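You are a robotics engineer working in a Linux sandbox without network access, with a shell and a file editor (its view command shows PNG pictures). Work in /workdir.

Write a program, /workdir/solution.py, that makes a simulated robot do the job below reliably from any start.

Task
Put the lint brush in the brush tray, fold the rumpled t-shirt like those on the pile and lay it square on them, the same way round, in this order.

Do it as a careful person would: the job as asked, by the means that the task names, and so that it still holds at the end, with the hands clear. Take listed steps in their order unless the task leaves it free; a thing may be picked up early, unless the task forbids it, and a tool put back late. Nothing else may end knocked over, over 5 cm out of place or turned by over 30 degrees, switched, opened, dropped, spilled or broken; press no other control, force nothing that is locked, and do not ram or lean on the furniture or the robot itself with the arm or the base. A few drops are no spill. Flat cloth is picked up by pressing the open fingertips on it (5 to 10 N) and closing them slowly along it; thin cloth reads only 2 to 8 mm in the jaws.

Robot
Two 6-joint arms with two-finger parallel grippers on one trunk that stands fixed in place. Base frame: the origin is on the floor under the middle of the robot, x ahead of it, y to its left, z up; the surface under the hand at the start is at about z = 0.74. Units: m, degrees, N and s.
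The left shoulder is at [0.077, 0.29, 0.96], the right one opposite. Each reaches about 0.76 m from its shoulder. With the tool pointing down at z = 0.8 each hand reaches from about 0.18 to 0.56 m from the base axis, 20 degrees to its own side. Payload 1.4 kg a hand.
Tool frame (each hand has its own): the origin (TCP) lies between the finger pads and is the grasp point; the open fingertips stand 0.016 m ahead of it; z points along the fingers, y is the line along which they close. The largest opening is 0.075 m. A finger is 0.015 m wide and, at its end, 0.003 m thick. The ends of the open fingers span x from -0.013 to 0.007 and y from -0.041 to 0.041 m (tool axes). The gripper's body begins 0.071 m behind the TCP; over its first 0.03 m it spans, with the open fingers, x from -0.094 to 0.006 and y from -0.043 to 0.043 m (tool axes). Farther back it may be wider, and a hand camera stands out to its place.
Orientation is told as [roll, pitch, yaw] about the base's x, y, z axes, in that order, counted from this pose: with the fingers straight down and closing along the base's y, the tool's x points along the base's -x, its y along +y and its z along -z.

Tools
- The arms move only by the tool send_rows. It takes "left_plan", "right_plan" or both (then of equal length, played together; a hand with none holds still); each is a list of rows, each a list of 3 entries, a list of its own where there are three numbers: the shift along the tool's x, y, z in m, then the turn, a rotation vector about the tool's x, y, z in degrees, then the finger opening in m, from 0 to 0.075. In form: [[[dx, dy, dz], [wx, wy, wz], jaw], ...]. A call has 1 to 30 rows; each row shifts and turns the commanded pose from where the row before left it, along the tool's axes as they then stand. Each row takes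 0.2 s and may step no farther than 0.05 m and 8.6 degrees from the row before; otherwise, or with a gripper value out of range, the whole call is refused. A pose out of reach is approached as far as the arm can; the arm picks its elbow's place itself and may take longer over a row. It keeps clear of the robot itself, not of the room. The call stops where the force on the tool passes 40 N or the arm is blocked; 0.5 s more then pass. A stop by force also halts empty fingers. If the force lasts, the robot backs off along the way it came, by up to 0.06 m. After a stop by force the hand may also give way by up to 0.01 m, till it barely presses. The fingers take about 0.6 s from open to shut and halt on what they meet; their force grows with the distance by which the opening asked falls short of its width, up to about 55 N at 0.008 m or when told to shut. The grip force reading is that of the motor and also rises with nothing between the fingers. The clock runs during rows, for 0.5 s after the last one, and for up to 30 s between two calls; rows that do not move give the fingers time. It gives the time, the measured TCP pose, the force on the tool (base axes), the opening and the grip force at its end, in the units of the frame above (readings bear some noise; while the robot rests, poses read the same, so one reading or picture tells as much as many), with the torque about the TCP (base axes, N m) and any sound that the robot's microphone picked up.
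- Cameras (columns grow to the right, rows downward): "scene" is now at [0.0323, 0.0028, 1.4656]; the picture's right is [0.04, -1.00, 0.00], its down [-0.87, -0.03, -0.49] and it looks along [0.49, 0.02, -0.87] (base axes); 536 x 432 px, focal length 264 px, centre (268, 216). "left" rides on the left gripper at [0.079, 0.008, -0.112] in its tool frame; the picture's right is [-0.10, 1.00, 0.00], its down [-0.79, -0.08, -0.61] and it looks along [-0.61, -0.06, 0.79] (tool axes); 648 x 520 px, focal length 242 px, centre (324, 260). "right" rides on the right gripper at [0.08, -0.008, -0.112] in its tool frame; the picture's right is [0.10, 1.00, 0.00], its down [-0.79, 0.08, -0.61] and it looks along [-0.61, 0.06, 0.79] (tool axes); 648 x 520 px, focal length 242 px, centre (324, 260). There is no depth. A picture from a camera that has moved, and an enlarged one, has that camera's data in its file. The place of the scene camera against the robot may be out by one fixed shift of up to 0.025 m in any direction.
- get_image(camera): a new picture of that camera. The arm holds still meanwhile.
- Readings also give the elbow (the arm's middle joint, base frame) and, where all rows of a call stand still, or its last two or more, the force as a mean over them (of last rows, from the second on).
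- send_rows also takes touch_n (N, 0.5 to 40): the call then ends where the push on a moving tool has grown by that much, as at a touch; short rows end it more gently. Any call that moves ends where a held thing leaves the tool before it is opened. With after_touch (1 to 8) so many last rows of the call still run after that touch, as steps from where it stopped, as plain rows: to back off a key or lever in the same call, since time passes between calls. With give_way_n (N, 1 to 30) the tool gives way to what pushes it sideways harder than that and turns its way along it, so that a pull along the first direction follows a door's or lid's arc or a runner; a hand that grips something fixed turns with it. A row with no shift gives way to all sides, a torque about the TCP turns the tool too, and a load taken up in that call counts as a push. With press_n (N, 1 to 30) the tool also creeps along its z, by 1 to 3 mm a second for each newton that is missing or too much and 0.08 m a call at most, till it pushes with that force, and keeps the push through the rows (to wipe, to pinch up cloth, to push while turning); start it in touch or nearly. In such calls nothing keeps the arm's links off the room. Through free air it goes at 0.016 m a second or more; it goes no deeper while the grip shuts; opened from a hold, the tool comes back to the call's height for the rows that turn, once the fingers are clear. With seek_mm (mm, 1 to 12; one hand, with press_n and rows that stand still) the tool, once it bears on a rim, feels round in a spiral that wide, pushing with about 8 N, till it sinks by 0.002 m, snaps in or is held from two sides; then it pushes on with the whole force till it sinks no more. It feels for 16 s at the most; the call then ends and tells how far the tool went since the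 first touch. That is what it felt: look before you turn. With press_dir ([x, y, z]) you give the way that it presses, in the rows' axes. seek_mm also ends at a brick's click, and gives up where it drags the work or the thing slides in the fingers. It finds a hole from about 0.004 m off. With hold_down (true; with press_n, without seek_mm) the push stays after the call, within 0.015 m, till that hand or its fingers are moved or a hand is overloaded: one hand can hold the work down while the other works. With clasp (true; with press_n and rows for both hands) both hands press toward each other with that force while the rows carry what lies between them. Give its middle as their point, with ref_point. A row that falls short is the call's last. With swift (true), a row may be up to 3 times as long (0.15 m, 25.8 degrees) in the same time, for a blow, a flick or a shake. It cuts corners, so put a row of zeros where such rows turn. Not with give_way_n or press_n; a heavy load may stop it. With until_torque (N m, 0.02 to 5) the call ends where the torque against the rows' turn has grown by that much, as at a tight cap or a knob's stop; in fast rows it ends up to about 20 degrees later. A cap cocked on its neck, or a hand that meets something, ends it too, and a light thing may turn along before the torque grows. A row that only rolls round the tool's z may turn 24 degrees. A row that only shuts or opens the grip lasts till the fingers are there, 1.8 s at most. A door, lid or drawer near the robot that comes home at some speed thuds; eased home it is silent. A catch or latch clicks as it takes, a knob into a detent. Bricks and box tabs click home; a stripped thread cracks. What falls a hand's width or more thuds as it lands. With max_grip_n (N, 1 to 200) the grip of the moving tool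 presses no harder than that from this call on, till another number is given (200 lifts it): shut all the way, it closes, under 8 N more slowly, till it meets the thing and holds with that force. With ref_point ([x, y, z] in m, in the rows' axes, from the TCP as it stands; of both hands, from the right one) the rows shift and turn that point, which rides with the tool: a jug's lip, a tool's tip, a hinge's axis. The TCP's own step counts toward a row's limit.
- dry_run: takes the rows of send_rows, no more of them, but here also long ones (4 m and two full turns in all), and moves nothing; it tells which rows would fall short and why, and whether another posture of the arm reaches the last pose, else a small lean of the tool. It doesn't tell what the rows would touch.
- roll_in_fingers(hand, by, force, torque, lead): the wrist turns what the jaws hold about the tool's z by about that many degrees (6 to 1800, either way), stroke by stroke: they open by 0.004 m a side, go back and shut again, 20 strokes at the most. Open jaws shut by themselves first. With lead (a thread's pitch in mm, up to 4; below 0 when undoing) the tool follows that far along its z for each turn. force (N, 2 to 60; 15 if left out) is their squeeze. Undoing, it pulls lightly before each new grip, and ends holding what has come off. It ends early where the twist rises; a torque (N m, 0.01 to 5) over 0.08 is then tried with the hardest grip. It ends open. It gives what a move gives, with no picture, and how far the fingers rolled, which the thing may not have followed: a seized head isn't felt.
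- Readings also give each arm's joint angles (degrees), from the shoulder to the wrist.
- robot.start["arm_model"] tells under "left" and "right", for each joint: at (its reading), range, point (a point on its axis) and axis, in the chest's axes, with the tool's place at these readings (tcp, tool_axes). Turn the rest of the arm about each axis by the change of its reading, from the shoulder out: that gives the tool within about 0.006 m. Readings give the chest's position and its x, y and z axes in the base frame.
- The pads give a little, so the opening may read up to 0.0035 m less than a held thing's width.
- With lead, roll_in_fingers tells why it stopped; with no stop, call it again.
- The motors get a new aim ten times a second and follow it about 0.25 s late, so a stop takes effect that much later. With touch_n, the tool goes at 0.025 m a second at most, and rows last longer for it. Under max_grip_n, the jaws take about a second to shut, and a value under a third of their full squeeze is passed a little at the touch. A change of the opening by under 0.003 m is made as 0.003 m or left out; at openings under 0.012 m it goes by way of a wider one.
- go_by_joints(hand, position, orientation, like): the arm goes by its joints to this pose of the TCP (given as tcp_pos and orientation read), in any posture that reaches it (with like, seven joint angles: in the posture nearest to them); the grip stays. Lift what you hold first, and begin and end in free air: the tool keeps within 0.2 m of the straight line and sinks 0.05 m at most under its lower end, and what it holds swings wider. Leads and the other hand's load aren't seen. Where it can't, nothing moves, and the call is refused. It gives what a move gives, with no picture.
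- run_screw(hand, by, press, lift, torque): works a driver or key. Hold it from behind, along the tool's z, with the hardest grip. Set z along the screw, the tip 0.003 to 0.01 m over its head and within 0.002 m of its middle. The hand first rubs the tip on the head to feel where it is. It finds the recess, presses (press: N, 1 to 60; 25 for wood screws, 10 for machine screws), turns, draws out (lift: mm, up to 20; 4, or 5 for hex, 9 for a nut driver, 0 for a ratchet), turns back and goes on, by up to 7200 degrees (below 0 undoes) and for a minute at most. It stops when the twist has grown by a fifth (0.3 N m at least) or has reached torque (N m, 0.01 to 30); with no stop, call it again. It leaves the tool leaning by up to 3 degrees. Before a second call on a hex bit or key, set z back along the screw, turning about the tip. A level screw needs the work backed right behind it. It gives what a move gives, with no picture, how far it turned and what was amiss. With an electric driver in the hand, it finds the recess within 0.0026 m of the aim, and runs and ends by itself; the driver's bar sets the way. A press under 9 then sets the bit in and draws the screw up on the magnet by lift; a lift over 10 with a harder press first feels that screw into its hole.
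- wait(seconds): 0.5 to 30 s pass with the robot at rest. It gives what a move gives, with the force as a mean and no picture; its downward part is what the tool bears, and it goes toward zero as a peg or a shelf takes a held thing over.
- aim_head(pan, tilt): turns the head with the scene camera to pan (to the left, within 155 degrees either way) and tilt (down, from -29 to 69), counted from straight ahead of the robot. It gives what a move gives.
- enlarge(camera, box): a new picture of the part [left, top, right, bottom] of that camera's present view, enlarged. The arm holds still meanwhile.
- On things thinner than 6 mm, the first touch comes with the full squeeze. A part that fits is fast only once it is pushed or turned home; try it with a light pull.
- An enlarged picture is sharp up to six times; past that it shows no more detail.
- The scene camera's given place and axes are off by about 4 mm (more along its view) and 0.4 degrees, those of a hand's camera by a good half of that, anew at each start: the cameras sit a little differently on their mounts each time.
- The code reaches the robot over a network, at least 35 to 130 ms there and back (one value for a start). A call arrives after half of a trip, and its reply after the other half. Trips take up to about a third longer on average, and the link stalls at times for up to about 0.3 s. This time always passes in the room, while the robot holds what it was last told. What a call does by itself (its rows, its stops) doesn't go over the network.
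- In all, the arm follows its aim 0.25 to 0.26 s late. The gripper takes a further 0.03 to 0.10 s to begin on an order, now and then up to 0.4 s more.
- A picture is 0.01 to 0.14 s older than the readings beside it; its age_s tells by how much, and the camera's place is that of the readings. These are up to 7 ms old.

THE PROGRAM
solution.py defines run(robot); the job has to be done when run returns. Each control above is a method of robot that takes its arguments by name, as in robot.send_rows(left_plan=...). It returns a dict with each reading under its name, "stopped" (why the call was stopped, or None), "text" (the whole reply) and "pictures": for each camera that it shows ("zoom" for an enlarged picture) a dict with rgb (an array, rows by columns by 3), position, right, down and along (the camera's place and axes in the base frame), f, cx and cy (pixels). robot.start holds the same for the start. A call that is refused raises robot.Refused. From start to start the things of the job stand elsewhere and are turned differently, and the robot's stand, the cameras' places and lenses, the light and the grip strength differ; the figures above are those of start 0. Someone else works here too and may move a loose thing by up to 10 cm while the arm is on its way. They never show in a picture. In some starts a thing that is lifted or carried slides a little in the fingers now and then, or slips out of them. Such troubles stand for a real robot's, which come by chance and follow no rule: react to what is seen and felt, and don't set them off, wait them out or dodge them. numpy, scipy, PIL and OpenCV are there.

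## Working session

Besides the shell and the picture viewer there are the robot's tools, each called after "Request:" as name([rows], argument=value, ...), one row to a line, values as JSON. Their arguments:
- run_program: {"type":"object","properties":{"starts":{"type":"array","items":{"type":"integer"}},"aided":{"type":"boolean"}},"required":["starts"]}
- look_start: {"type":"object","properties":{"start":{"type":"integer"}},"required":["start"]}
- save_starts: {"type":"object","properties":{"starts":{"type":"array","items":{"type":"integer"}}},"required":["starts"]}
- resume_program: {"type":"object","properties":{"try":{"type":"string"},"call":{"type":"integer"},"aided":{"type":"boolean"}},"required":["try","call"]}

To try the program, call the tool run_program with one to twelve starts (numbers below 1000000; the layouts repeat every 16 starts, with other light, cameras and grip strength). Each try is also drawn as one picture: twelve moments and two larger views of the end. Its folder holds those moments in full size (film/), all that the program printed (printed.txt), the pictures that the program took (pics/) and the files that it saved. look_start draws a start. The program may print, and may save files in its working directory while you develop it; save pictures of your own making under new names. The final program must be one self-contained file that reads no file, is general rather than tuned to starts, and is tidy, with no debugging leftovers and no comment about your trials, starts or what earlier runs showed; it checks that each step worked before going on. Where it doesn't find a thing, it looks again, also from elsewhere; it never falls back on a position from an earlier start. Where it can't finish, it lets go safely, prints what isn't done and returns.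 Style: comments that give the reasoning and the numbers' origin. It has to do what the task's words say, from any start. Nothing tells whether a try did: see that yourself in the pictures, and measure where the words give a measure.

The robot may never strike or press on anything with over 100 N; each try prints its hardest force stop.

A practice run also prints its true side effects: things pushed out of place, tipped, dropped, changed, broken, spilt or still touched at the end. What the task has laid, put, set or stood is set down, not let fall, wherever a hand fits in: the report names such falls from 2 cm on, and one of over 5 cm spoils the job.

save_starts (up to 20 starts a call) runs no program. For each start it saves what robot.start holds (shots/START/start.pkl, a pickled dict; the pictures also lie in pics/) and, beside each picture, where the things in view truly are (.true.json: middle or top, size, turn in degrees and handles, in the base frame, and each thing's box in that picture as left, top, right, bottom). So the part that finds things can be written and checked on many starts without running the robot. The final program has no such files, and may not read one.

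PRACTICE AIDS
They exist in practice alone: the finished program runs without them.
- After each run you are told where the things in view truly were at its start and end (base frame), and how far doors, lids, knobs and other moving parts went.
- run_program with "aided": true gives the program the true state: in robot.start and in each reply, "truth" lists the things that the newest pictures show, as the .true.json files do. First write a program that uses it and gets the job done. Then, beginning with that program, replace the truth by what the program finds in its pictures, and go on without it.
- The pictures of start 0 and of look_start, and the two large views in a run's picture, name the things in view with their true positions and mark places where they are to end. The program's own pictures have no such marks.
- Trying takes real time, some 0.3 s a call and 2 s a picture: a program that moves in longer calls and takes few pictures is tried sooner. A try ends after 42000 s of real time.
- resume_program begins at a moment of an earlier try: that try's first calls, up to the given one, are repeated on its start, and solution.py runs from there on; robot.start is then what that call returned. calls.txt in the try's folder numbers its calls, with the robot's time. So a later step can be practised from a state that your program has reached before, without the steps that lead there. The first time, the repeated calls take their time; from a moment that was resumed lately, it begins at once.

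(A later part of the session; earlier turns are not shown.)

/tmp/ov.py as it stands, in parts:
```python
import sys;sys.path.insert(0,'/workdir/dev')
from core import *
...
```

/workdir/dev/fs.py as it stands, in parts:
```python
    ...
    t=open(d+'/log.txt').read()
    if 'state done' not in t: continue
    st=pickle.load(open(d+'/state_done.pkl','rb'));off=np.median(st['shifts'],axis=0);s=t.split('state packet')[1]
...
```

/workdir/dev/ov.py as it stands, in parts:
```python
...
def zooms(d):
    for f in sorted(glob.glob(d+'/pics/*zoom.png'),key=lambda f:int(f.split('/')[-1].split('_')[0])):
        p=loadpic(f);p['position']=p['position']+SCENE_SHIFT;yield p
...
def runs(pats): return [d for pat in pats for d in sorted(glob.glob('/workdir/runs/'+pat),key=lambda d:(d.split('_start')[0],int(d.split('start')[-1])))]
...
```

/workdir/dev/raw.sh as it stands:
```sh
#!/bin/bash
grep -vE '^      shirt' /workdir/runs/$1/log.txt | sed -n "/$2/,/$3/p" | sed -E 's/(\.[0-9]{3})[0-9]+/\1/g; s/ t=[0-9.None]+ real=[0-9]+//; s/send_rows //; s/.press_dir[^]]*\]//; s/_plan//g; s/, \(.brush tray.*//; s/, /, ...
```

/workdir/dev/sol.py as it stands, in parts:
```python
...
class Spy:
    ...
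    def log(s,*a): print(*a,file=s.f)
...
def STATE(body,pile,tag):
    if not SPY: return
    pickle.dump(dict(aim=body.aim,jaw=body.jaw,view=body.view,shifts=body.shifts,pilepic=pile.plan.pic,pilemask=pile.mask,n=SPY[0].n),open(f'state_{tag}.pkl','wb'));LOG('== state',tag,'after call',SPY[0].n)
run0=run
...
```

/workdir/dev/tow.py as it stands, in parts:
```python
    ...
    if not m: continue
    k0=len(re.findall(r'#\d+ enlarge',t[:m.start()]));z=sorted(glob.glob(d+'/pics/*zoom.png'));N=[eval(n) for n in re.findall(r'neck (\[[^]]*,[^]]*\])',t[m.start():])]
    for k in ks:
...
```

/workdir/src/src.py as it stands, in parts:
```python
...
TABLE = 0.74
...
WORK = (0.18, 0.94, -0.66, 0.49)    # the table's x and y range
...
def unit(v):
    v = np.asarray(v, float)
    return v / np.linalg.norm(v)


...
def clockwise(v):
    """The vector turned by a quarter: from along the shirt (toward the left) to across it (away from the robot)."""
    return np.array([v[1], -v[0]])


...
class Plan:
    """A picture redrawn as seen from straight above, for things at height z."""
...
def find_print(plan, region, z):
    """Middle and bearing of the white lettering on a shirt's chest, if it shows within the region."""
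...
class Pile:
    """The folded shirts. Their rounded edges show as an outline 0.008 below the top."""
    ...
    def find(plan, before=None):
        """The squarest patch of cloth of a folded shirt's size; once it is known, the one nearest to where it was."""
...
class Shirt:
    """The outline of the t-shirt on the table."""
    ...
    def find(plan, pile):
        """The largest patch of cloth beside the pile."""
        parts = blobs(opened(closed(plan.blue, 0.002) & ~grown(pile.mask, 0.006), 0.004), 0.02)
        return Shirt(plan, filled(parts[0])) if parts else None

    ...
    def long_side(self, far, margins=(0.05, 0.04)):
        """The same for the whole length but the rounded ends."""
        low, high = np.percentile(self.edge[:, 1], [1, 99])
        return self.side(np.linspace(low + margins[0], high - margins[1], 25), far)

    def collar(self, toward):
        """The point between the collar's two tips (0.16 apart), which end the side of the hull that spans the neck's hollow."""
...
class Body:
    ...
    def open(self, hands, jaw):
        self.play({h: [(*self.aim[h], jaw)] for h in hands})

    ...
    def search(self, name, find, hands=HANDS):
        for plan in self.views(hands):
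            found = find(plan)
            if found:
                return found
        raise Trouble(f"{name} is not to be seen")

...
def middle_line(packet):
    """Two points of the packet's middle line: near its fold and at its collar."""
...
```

View /workdir/view/a.png

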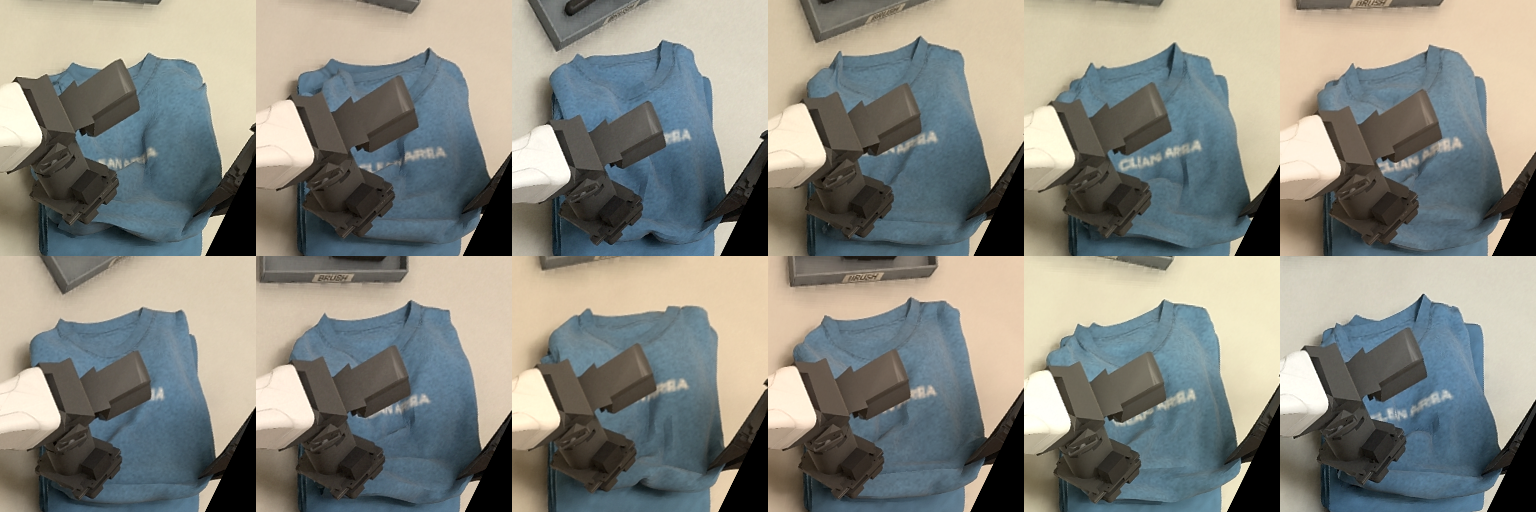

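```bash
cd /workdir/dev; cat > /tmp/k2.py <<'E'
import sys,re;sys.path.insert(0,'/workdir/dev')
from ov import *
mm=lambda *a:' '.join('%4d'%round(1000*v) for v in np.hstack(a))
for d in runs(sys.argv[1:]):
    t=open(d+'/log.txt').read();Z=list(zooms(d))
    if 'state done' not in t: continue
    K=lambda tag:len(re.findall(r'#\d+ enlarge',t.split('== state '+tag)[0]))
    pile=Pile.find(Plan(Z[0],.745,WORK))
    s=Shirt.find(Plan(Z[K('strip')],.745,WORK),pile);n,ax=s.long_side(0);ac=clockwise(ax);u=s.edge@ax;c=(s.edge-n)@ac
    hem=c[u>u.max()-.07].min();col=s.collar(-ax);col=(col-n)@ac if col is not None else np.nan
    W=[(c[(u>lo)&(u<lo+.04)].min(),c[(u>lo)&(u<lo+.04)].max()) for lo in (u.max()-.08,u.max()-.2,u.max()-.32,u.min()+.2,u.min()+.09)]
    P=Shirt.find(Plan(Z[K('packet')],.745,WORK),pile);f,tl=middle_line(P);a=unit(tl-f);u=P.edge@a;u=u.max()-u;c=(P.edge-n)@ac;k=(u>.075)&(u<.12);col2=P.collar(a)
    drift=float(re.findall(r'drift (\S+)',t)[0]);g=np.array([[float(v) for v in q.split()] for q in re.search(r'^pair \[(.*?)\] \[(.*?)\]',t,re.M).groups()])
    pp=find_print(P.plan,P.mask,TABLE+.03)[0]
    print(d[-2:],'near',mm([w[0] for w in W]),'far',mm([w[1] for w in W]),'grips',mm((g-n)@ac),'col',mm(np.nan_to_num(col)),'drift',mm(drift),'hem moved',mm(c[k].min()-hem),'col moved',mm(np.nan_to_num((col2-n)@ac-col)),'col-hem',mm((col2-n)@ac-c[k].min()))
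E
python3 /tmp/k2.py '061*' '063*' '064*'; ./raw.sh 064_start53 '^brush' 'state brush' 200 | grep -E 'STOP|^brush|^pad|press_n'
```

```text
37 near   -6    0    1   -1   -2 far  243  265  271  268  263 grips   33  229 col  144 drift    2 hem moved    1 col moved    2 col-hem  152
38 near    6    1   -5    0    0 far  238  266  277  272  271 grips   33  239 col  145 drift   10 hem moved    2 col moved   13 col-hem  150
39 near   -1    0   -1    0   -1 far  249  266  270  267  258 grips   33  230 col  122 drift   -2 hem moved   -1 col moved    9 col-hem  135
40 near    0    1    0    0    2 far  267  275  278  274  269 grips   48  242 col  131 drift    9 hem moved   11 col moved   21 col-hem  144
41 near    0    0   -1    1   -1 far  252  271  276  271  262 grips   34  238 col  131 drift    3 hem moved    4 col moved    4 col-hem  134
42 near    1    1   -2    1    0 far  261  273  272  269  264 grips   28  239 col  124 drift   -4 hem moved  -32 col moved   -9 col-hem  146
43 near    1    0   -4    0    3 far  239  263  268  265  259 grips   37  232 col  135 drift   14 hem moved   -5 col moved    0 col-hem  138
44 near    2    0    0   -1    2 far  241  268  271  267  257 grips   56  227 col  132 drift   14 hem moved   20 col moved   18 col-hem  126
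45 near    3    0    0    0    2 far  255  276  283  282  285 grips   58  262 col  131 drift    6 hem moved    6 col moved   15 col-hem  134
46 near    1    0   -5   -1    2 far  280  278  276  278  276 grips   38  247 col  143 drift   -2 hem moved    7 col moved   18 col-hem  158
47 near    1    0   -1    0    1 far  245  267  274  273  270 grips   37  243 col  129 drift    0 hem moved    1 col moved    6 col-hem  133
48 near    2    0    0    1   -1 far  248  272  275  277  273 grips   45  241 col  135 drift    6 hem moved   10 col moved    7 col-hem  131
49 near    0    1   -3    1    1 far  282  274  279  274  267 grips   34  233 col  132 drift   -1 hem moved   -1 col moved    1 col-hem  134
50 near    0   -1   -1    1   -2 far  241  272  279  277  276 grips   46  260 col  142 drift   15 hem moved   14 col moved   12 col-hem  140
51 near    0    1   -1   -1    1 far  252  273  283  284  280 grips   45  242 col  137 drift   -6 hem moved   -8 col moved   13 col-hem  160
52 near    1    0   -1    0    4 far  249  272  283  289  282 grips   54  253 col  144 drift   15 hem moved   31 col moved   27 col-hem  141
53 near    6   -1   -2   -1    1 far  244  275  281  277  272 grips   31  243 col  143 drift   15 hem moved   17 col moved   10 col-hem  133
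brush (([0.407,0.271]),18.434) (([ 0.772,-0.313]),-78.366)
pad left [0.408 0.271] 18 (([0.428,0.279]),11.309,0.083)
#10 {left: 10,press_n: 2,,max_grip_n: 35} l [0.344,0.260,0.765] [-0.4,-0.4,11.8] F [-0.1,1.2,5.2] w 0.021 g 34.9
brush (([0.356,0.205]),0.0) (([ 0.772,-0.313]),-78.254)
pad right [0.357 0.206] 0 (([0.383,0.206]),-3.179,0.083)
#23 {right: 10,press_n: 2,,max_grip_n: 35} r [0.296,0.215,0.77] [23.5,-0.2,-3.1] F [-1.9,-3.8,4.1] w 0.024 g 34.4
#26 {right: 3} STOP stopped in row 1 (right hand): the held thing left the tool r [0.294,0.206,0.806] [21.0,0.7,-3.2] F [0.5,-0.5,1.4] w 0.0 g 45.2
brush (([0.346,0.214]),8.130) (([ 0.773,-0.313]),-78.340)
pad left [0.346 0.214] 8 (([0.366,0.216]),0.0,0.084)
#37 {left: 10,press_n: 2,,max_grip_n: 35} l [0.278,0.216,0.763] [0.3,-1.1,0.9] F [-0.7,0.1,6.6] w 0.021 g 35.5
brush (([0.363 ,0.209]),0.0) (([ 0.772,-0.313]),-78.254)
pad right [0.363 0.21 ] 0 (([0.390,0.210]),-2.862,0.084)
#50 {right: 10,press_n: 2,,max_grip_n: 35} r [0.304,0.216,0.771] [23.6,-0.4,-2.8] F [-1.8,-4.6,5.8] w 0.023 g 35.2
brush (([ 0.795,-0.319]),-83.884) (([ 0.772,-0.313]),-78.331)
```

```bash
cd /workdir; wc -l src/src.py; sed -n 1,420p src/src.py
```

```text
1418 src/src.py
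"""Stow the lint brush, fold the t-shirt and lay it on the pile.

The arms are short, so the shirt (0.68 m long, 0.5 m wide) is worked across the table, with its hem at the left:
  1. Both hands hold it up along one of its two long folds and lay it down toward the robot. Hanging takes the
     rumples out, and the side beyond the hands lands folded in. Each such lay turns the shirt over, so it is
     repeated till the shirt is smooth and face down.
  2. The far side is folded in, which leaves a strip as wide as the shirts on the pile.
  3. The collar end is carried over onto the hem, which leaves a packet with collar and print on top.
  4. The packet is drawn onto the pile by its fold, through a quarter turn, so that the collar points away.

Units are m, degrees and N, in the base frame. A hand's position is that of its fingertips.
"""
import cv2
import numpy as np
from scipy.spatial.transform import Rotation

HANDS = ("left", "right")
X, Y = np.array([1.0, 0.0]), np.array([0.0, 1.0])
UP = np.array([0.0, 0.0, 1.0])

# From the robot's description.
TABLE = 0.74
TIP = 0.016                         # the fingertips stand so far ahead of the TCP
OPEN = 0.075
DOWN = np.diag([-1.0, 1.0, -1.0])   # the tool's axes at zero roll, pitch and yaw

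# The bench and the things on it, as measured in the scene camera's pictures.
WORK = (0.18, 0.94, -0.66, 0.49)    # the table's x and y range
LEFTMOST = 0.457                    # farthest y for a finger: the gripper's rail then just clears the wall at 0.495
NEAREST = 0.228                     # least x for upright fingers: the hand's camera then just clears the platform
PLATFORM = np.array([0.152, 0.87])  # x and z of the upper front edge of the platform that carries the arms
SCENE_SHIFT = np.array([0.004, 0.001, -0.013])  # calibration of the scene camera's one fixed shift
BRUSH_TOP = 0.025
HANDLE = 0.011                      # radius of the brush's handle
PAD_LENGTH = 0.091                  # the red pad on the brush's head
PAD_TO_MIDDLE = 0.044
TRAY_RIM = 0.024
PILE_TOP = TABLE + 0.04             # two shirts, each 0.372 x 0.286 x 0.02
TOW = 0.33                          # from grips in a folded shirt's fold to its collar
POOR_FIT = 0.08                     # two views of an edge that differ in a larger part of their area aren't trusted


class Trouble(Exception):
    """A step did not work; the message says what was seen or felt."""


# ---------------------------------------------------------------- geometry

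def unit(v):
    v = np.asarray(v, float)
    return v / np.linalg.norm(v)


def heading(deg):
    return np.array([np.cos(np.radians(deg)), np.sin(np.radians(deg))])


def bearing(v):
    return float(np.degrees(np.arctan2(v[1], v[0])))


def clockwise(v):
    """The vector turned by a quarter: from along the shirt (toward the left) to across it (away from the robot)."""
    return np.array([v[1], -v[0]])


def wrap(deg, period=360.0):
    return (deg + period / 2) % period - period / 2


def at(xy, z):
    return np.array([xy[0], xy[1], z], float)


def spin(rotvec):
    return cv2.Rodrigues(np.asarray(rotvec, float))[0]


def tilt(lean, toward):
    """The turn that swings downward fingers by so many degrees toward a bearing."""
    dx, dy = heading(toward)
    return spin(np.radians(lean) * np.array([dy, -dx, 0.0]))


def attitude(yaw, lean=0.0, toward=0.0):
    """Fingers down, turned by yaw, then leaned so that they point toward a bearing."""
    return tilt(lean, toward) @ spin(np.radians(yaw) * UP) @ DOWN


class Reach:
    """Closed-form joint angles of one arm, with its sizes taken from the robot's arm model."""

    def __init__(self, model, chest):
        point = np.array(model["point"]) + chest
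        axes = np.array(model["tool_axes"]).T
        self.base = point[0, :2]
        self.shoulder = np.array([np.linalg.norm(point[1, :2] - self.base), point[1, 2]])
        self.upper = np.linalg.norm(point[3] - point[1])
        forearm = point[4] - point[3]
        self.fore = np.linalg.norm(forearm)
        wrist = point[6] + axes[:, 2] * ((point[5] - point[6]) @ axes[:, 2])
        self.neck = np.linalg.norm(wrist - point[4])
        self.tool = axes.T @ (np.array(model["tcp"]) + chest - wrist)
        self.limit = np.array(model["range"])[4:]
        slopes = [bearing([v[:2] @ unit(forearm[:2]), v[2]]) for v in (forearm, wrist - point[4])]
        self.bend0 = model["at"][4] - wrap(slopes[0] - slopes[1])

    def solve(self, tip, R):
        """Length that upper arm and forearm have to span, and the three wrist angles."""
        z = R[:, 2]
        wrist = tip - TIP * z - R @ self.tool
        out = at(unit(wrist[:2] - self.base), 0)
        u = unit([z @ out, z[2]])
        v = np.array([np.linalg.norm(wrist[:2] - self.base), wrist[2]]) - self.neck * u - self.shoulder
        span = np.linalg.norm(v)
        cos = (span ** 2 + self.fore ** 2 - self.upper ** 2) / (2 * span * self.fore)
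        fore = bearing(v) - np.degrees(np.arccos(np.clip(cos, -1, 1)))
        bend = wrap(fore - bearing(u) + self.bend0)
        swing = 90 + np.degrees(np.arcsin(np.clip(z @ np.cross(UP, out), -1, 1)))
        swing_axis = -u[1] * out + u[0] * UP
        roll = np.degrees(np.arctan2(swing_axis @ R[:, 1], -swing_axis @ R[:, 0]))
        return span, np.array([bend, swing, roll])

    def slack(self, tip, R):
        """Stretch left in the arm at this pose; below zero it is out of reach or within 4 degrees of a joint's end."""
        span, angles = self.solve(tip, R)
        inside = span > 0.13 and np.all(angles > self.limit[:, 0] + 4) and np.all(angles < self.limit[:, 1] - 4)
        return self.upper + self.fore - span if inside else -1.0

    def toward(self, p):
        return bearing(p[:2] - self.base)

    def unwound(self, tip, R):
        """The attitude, rolled back as far as the wrist's last joint needs it."""
        for _ in range(3):
            roll = self.solve(tip, R)[1][2]
            excess = roll - np.clip(roll, self.limit[2, 0] + 7, self.limit[2, 1] - 7)
            if not excess:
                break
            R = R @ spin(-np.radians(excess) * UP)
        return R

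    def leaned(self, tip, R, lean):
        return self.unwound(tip, tilt(lean, self.toward(tip)) @ R)

    def lean(self, tip, R):
        """Least outward lean that reaches the pose with stretch to spare (more up high, where the arm sags), else the best."""
        spare = np.clip(0.012 + 0.3 * (tip[2] - 0.82), 0.012, 0.045)
        best = -1.0, 0
        for lean in range(0, 121, 3):
            slack = self.slack(tip, self.leaned(tip, R, lean))
            if slack >= spare:
                return lean
            if slack > best[0] + 0.001:
                best = slack, lean
        return best[1]


# The hand as balls (tool x, y, z from the fingertips, radius): its camera, the gripper's body and the ends of its rail.
HAND = np.array([[0.088, 0, -0.137, 0.026], [-0.018, 0, -0.066, 0.056],
                 [-0.077, 0.03, -0.078, 0.033], [-0.077, -0.03, -0.078, 0.033]])


def room(tip, R):
    """How far the hand stays from the robot's platform."""
    gap = np.maximum((tip + HAND[:, :3] @ R.T)[:, ::2] - PLATFORM, 0)
    return np.min(np.linalg.norm(gap, axis=1) - HAND[:, 3])


# ---------------------------------------------------------------- pictures

def project(pic, points):
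    d = np.asarray(points, float) - pic["position"]
    depth = np.maximum(d @ pic["along"], 1e-3)
    return np.stack([pic["cx"] + pic["f"] * (d @ pic["right"]) / depth,
                     pic["cy"] + pic["f"] * (d @ pic["down"]) / depth], -1)


class Plan:
    """A picture redrawn as seen from straight above, for things at height z."""
    CELL = 0.002

    def __init__(self, pic, z, area):
        self.pic, self.z, self.area = pic, z, area
        x0, x1, y0, y1 = area
        self.origin = np.array([x1, y1])
        rows, cols = np.mgrid[:round((x1 - x0) / self.CELL), :round((y1 - y0) / self.CELL)]
        self.xy = self.origin - self.CELL * np.stack([rows, cols], -1)
        self.uv = uv = project(pic, np.dstack([self.xy, np.full(rows.shape, z)])).astype(np.float32) - 0.5
        h, w = pic["rgb"].shape[:2]
        self.seen = (uv[..., 0] >= 0) & (uv[..., 0] <= w - 1) & (uv[..., 1] >= 0) & (uv[..., 1] <= h - 1)
        self.rgb = cv2.remap(np.ascontiguousarray(pic["rgb"]), uv[..., 0], uv[..., 1], cv2.INTER_LINEAR)
        # Colours count against the table, the brightest large thing in view; that takes out exposure and colour cast.
        rgb = cv2.GaussianBlur(self.rgb.astype(np.float32), (0, 0), 0.8) + 4
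        grey = rgb.mean(-1)
        table = np.median(rgb[self.seen & (grey >= np.percentile(grey[self.seen], 70))], axis=0)
        r, g, b = np.moveaxis(np.log(rgb / table), -1, 0)
        self.light = np.exp((r + g + b) / 3)
        self.blueness = b - r
        self.redness = r - (g + b) / 2
        # Both limits lie well below the cloth's and the pad's own values, and above the tint of shadows.
        self.blue = self.seen & (b - r > 0.28) & (b - g > 0.03)
        self.red = self.seen & (self.redness > 0.55) & (rgb[..., 0] > 1.7 * rgb[..., 1])

    def cell(self, xy):
        return (self.origin - np.asarray(xy)[..., :2]) / self.CELL

    def drawn(self, polygon):
        corners = np.round(self.cell(polygon)[:, ::-1]).astype(np.int32)
        return cv2.fillPoly(np.zeros(self.seen.shape, np.uint8), [corners], 1) > 0

    def lift(self, xy, z):
        """Where a point drawn at xy really is if it lies at height z."""
        eye = np.asarray(self.pic["position"])
        return eye[:2] + (np.asarray(xy) - eye[:2]) * (eye[2] - z) / (eye[2] - self.z)


def disc(radius):
    n = 2 * round(radius / Plan.CELL) + 1
    return cv2.getStructuringElement(cv2.MORPH_ELLIPSE, (n, n))


def opened(mask, radius):
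    return cv2.morphologyEx(mask.astype(np.uint8), cv2.MORPH_OPEN, disc(radius)) > 0


def closed(mask, radius):
    return cv2.morphologyEx(mask.astype(np.uint8), cv2.MORPH_CLOSE, disc(radius)) > 0


def grown(mask, radius):
    return cv2.dilate(mask.astype(np.uint8), disc(radius)) > 0


def blobs(mask, least):
    """The connected parts of at least that area, largest first."""
    _, labels, stats, _ = cv2.connectedComponentsWithStats(mask.astype(np.uint8))
    order = np.argsort(-stats[1:, cv2.CC_STAT_AREA]) + 1
    return [labels == i for i in order if stats[i, cv2.CC_STAT_AREA] * Plan.CELL ** 2 >= least]


def contours_of(mask):
    return cv2.findContours(mask.astype(np.uint8), cv2.RETR_EXTERNAL, cv2.CHAIN_APPROX_NONE)[0]


def filled(mask):
    return cv2.drawContours(np.zeros(mask.shape, np.uint8), contours_of(mask), -1, 1, -1) > 0


def outline(plan, mask):
    cells = max(contours_of(mask), key=len)[:, 0]
    return plan.xy[cells[:, 1], cells[:, 0]]


def box_of(points):
    """Middle, bearing of the long side, length and width of the tightest rectangle."""
    middle, (a, b), angle = cv2.minAreaRect((points * 1000).astype(np.float32))
    if a < b:
        a, b, angle = b, a, angle + 90
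    return np.array(middle) / 1000, wrap(angle, 180), a / 1000, b / 1000


def fullness(plan, blob):
    """The part of its tightest rectangle that a blob fills."""
    _, _, length, width = box_of(plan.xy[blob])
    return blob.sum() * Plan.CELL ** 2 / (length * width)


def walk(edge, start, end):
    """The outline from one of its points to another, the short way round."""
    n = len(edge)
    step = 1 if (end - start) % n < n / 2 else -1
    return edge[(start + step * np.arange((step * (end - start)) % n + 1)) % n]


def peaks(edge, reach=12):
    """How far each point of the outline stands out from the chord between its neighbours."""
    before, after = np.roll(edge, reach, 0), np.roll(edge, -reach, 0)
    chord = after - before
    normal = np.c_[chord[:, 1], -chord[:, 0]] / np.maximum(np.linalg.norm(chord, axis=1), 1e-6)[:, None]
    normal *= np.sign(np.sum(normal * (edge - edge.mean(0))))
    return np.sum((edge - before) * normal, 1)


# ---------------------------------------------------------------- finding the things

def find_pad(plan):
    """Middle, bearing and length of the brush's red pad, as drawn in the plan."""
    for pad in blobs(opened(plan.red, 0.004), 0.0008):
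        centre, yaw, length, width = box_of(plan.xy[pad])
        if 0.06 < length < 0.16 and width < 0.085:
            return centre, yaw, length
    return None


def find_brush(plan):
    """Middle of the brush (0.185 x 0.048) and the bearing from its black handle to its head."""
    dark = plan.seen & (plan.light < 0.3) & ~plan.blue & ~plan.red
    pad = find_pad(plan)
    if pad:
        centre, yaw = plan.lift(pad[0], TABLE + BRUSH_TOP), pad[1]
        rel = plan.lift(plan.xy[dark], TABLE + BRUSH_TOP / 2) - centre
        along, beside = rel @ heading(yaw), np.abs(rel @ heading(yaw + 90))
        handle = along[(np.abs(along) > 0.06) & (np.abs(along) < 0.14) & (beside < 0.018)]
        if len(handle) > 60:
            yaw = wrap(yaw + 180) if np.median(handle) > 0 else yaw
            return centre - PAD_TO_MIDDLE * heading(yaw), yaw
    # Pad down or on its side the brush is a dark bar, wider at the head.
    for blob in blobs(opened(closed(dark | plan.red, 0.004), 0.005), 0.003):
        points = plan.lift(plan.xy[blob], TABLE + BRUSH_TOP / 2)
        middle, yaw, length, width = box_of(points)
        if 0.16 < length < 0.23 and 0.025 < width < 0.075:
            return middle, yaw if (points.mean(0) - middle) @ heading(yaw) > 0 else wrap(yaw + 180)
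    return None


def find_tray(plan):
    """Middle and bearing of the shallow grey tray (about 0.27 x 0.13 with its walls), which is darker than the table round it."""
    around = cv2.GaussianBlur(cv2.dilate(cv2.medianBlur(plan.light, 5), np.ones((71, 71), np.uint8)), (0, 0), 10)
    dull = plan.seen & (plan.light < 0.72 * around) & ~grown(plan.blue, 0.004)
    for blob in blobs(opened(filled(closed(dull, 0.004)), 0.012), 0.015):
        middle, yaw, length, width = box_of(plan.lift(plan.xy[blob], TABLE + TRAY_RIM / 2))
        grey = abs(np.median(plan.redness[blob])) < 0.4
        if 0.2 < length < 0.34 and 0.08 < width < 0.18 and fullness(plan, blob) > 0.78 and grey:
            return middle, yaw
    return None


def find_print(plan, region, z):
    """Middle and bearing of the white lettering on a shirt's chest, if it shows within the region."""
    inner = ~grown(~region, 0.016)
    blueness = cv2.medianBlur(np.clip(100 * plan.blueness + 100, 0, 255).astype(np.uint8), 31) / 100 - 1
    light = cv2.medianBlur(np.clip(200 * plan.light, 0, 255).astype(np.uint8), 31) / 200
    white = inner & (plan.blueness < 0.72 * blueness) & (plan.light > 1.2 * light)
    for words in blobs(grown(white, 0.014), 0.0015)[:1]:
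        points = plan.lift(plan.xy[words & white], z)
        middle, _, length, _ = box_of(points)
        if length > 0.025:
            return middle, bearing(np.linalg.svd(points - points.mean(0), full_matrices=False)[2][0])
    return None


class Pile:
    """The folded shirts. Their rounded edges show as an outline 0.008 below the top."""
    RIM = PILE_TOP - 0.008

    def __init__(self, plan, mask):
        self.plan, self.mask = plan, mask
        self.edge = plan.lift(outline(plan, mask), self.RIM)
        self.middle, self.yaw, self.length, self.width = box_of(self.edge)

    @staticmethod
    def find(plan, before=None):
        """The squarest patch of cloth of a folded shirt's size; once it is known, the one nearest to where it was."""
        piles = [Pile(plan, mask) for mask in blobs(opened(filled(plan.blue), 0.008), 0.04)]
        piles = [p for p in piles if 0.3 < p.length < 0.46 and 0.24 < p.width < 0.38]
        if before:
            moved = {p: np.linalg.norm(p.middle - before.middle) for p in piles}
            return min((p for p in piles if moved[p] < 0.15), key=moved.get, default=None)
        return max(piles, key=lambda p: fullness(plan, p.mask), default=None)

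    def seen_in(self, plan):
        """Its outline as it is drawn in a plan for another height."""
        eye = plan.pic["position"]
        return eye[:2] + (self.edge - eye[:2]) * (eye[2] - plan.z) / (eye[2] - self.RIM)

    def beyond(self, xy):
        """How far points lie outside its edges; below zero they are on it."""
        rel = xy - self.middle
        return np.maximum(np.abs(rel @ heading(self.yaw)) - self.length / 2, np.abs(rel @ heading(self.yaw + 90)) - self.width / 2)


class Shirt:
    """The outline of the t-shirt on the table."""

    def __init__(self, plan, mask):
        self.plan, self.mask, self.edge = plan, mask, outline(plan, mask)
        _, self.yaw, self.length, self.width = box_of(self.edge)

    @staticmethod
    def find(plan, pile):
        """The largest patch of cloth beside the pile."""
        parts = blobs(opened(closed(plan.blue, 0.002) & ~grown(pile.mask, 0.006), 0.004), 0.02)
        return Shirt(plan, filled(parts[0])) if parts else None

    def raised(self, height, pile):
        """The outline for an edge that lies so high over the table."""
        return Shirt.find(Plan(self.plan.pic, TABLE + height, self.plan.area), pile) or self

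    def ends(self, point, direction):
        """Where a line enters the shirt and where it leaves it."""
        points = point + np.arange(-0.8, 0.8, 0.001)[:, None] * direction
        cells = np.round(self.plan.cell(points)).astype(int)
        ok = (cells >= 0).all(1) & (cells < self.mask.shape).all(1)
        inside = points[ok][self.mask[cells[ok, 0], cells[ok, 1]]]
        if not len(inside):
            raise Trouble("the t-shirt hasn't the shape that this step needs")
        return inside[0], inside[-1]

    def side(self, ys, far):
        """The straight line (a point, the direction toward the left) through the near or the far edge at these y."""
        points = np.array([self.ends(y * Y, X)[int(far)] for y in ys], np.float32)
        vx, vy, x, y = cv2.fitLine(points * 1000, cv2.DIST_HUBER, 2, 0.01, 0.01)[:, 0]
        return np.array([x, y]) / 1000, np.array([vx, vy], float) * np.sign(vy)

    def long_side(self, far, margins=(0.05, 0.04)):
        """The same for the whole length but the rounded ends."""
        low, high = np.percentile(self.edge[:, 1], [1, 99])
        return self.side(np.linspace(low + margins[0], high - margins[1], 25), far)

    def collar(self, toward):
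        """The point between the collar's two tips (0.16 apart), which end the side of the hull that spans the neck's hollow."""
        edge, centre = self.edge, self.edge.mean(0)
        hull = np.sort(cv2.convexHull(np.round(edge * 1000).astype(np.int32), returnPoints=False)[:, 0])
        best, middle = 0.7, None
        for i, j in zip(hull, np.roll(hull, -1)):
            a, b = edge[i], edge[j]
            if not 0.12 < np.linalg.norm(b - a) < 0.21:
                continue
            out = clockwise(unit(b - a))
```

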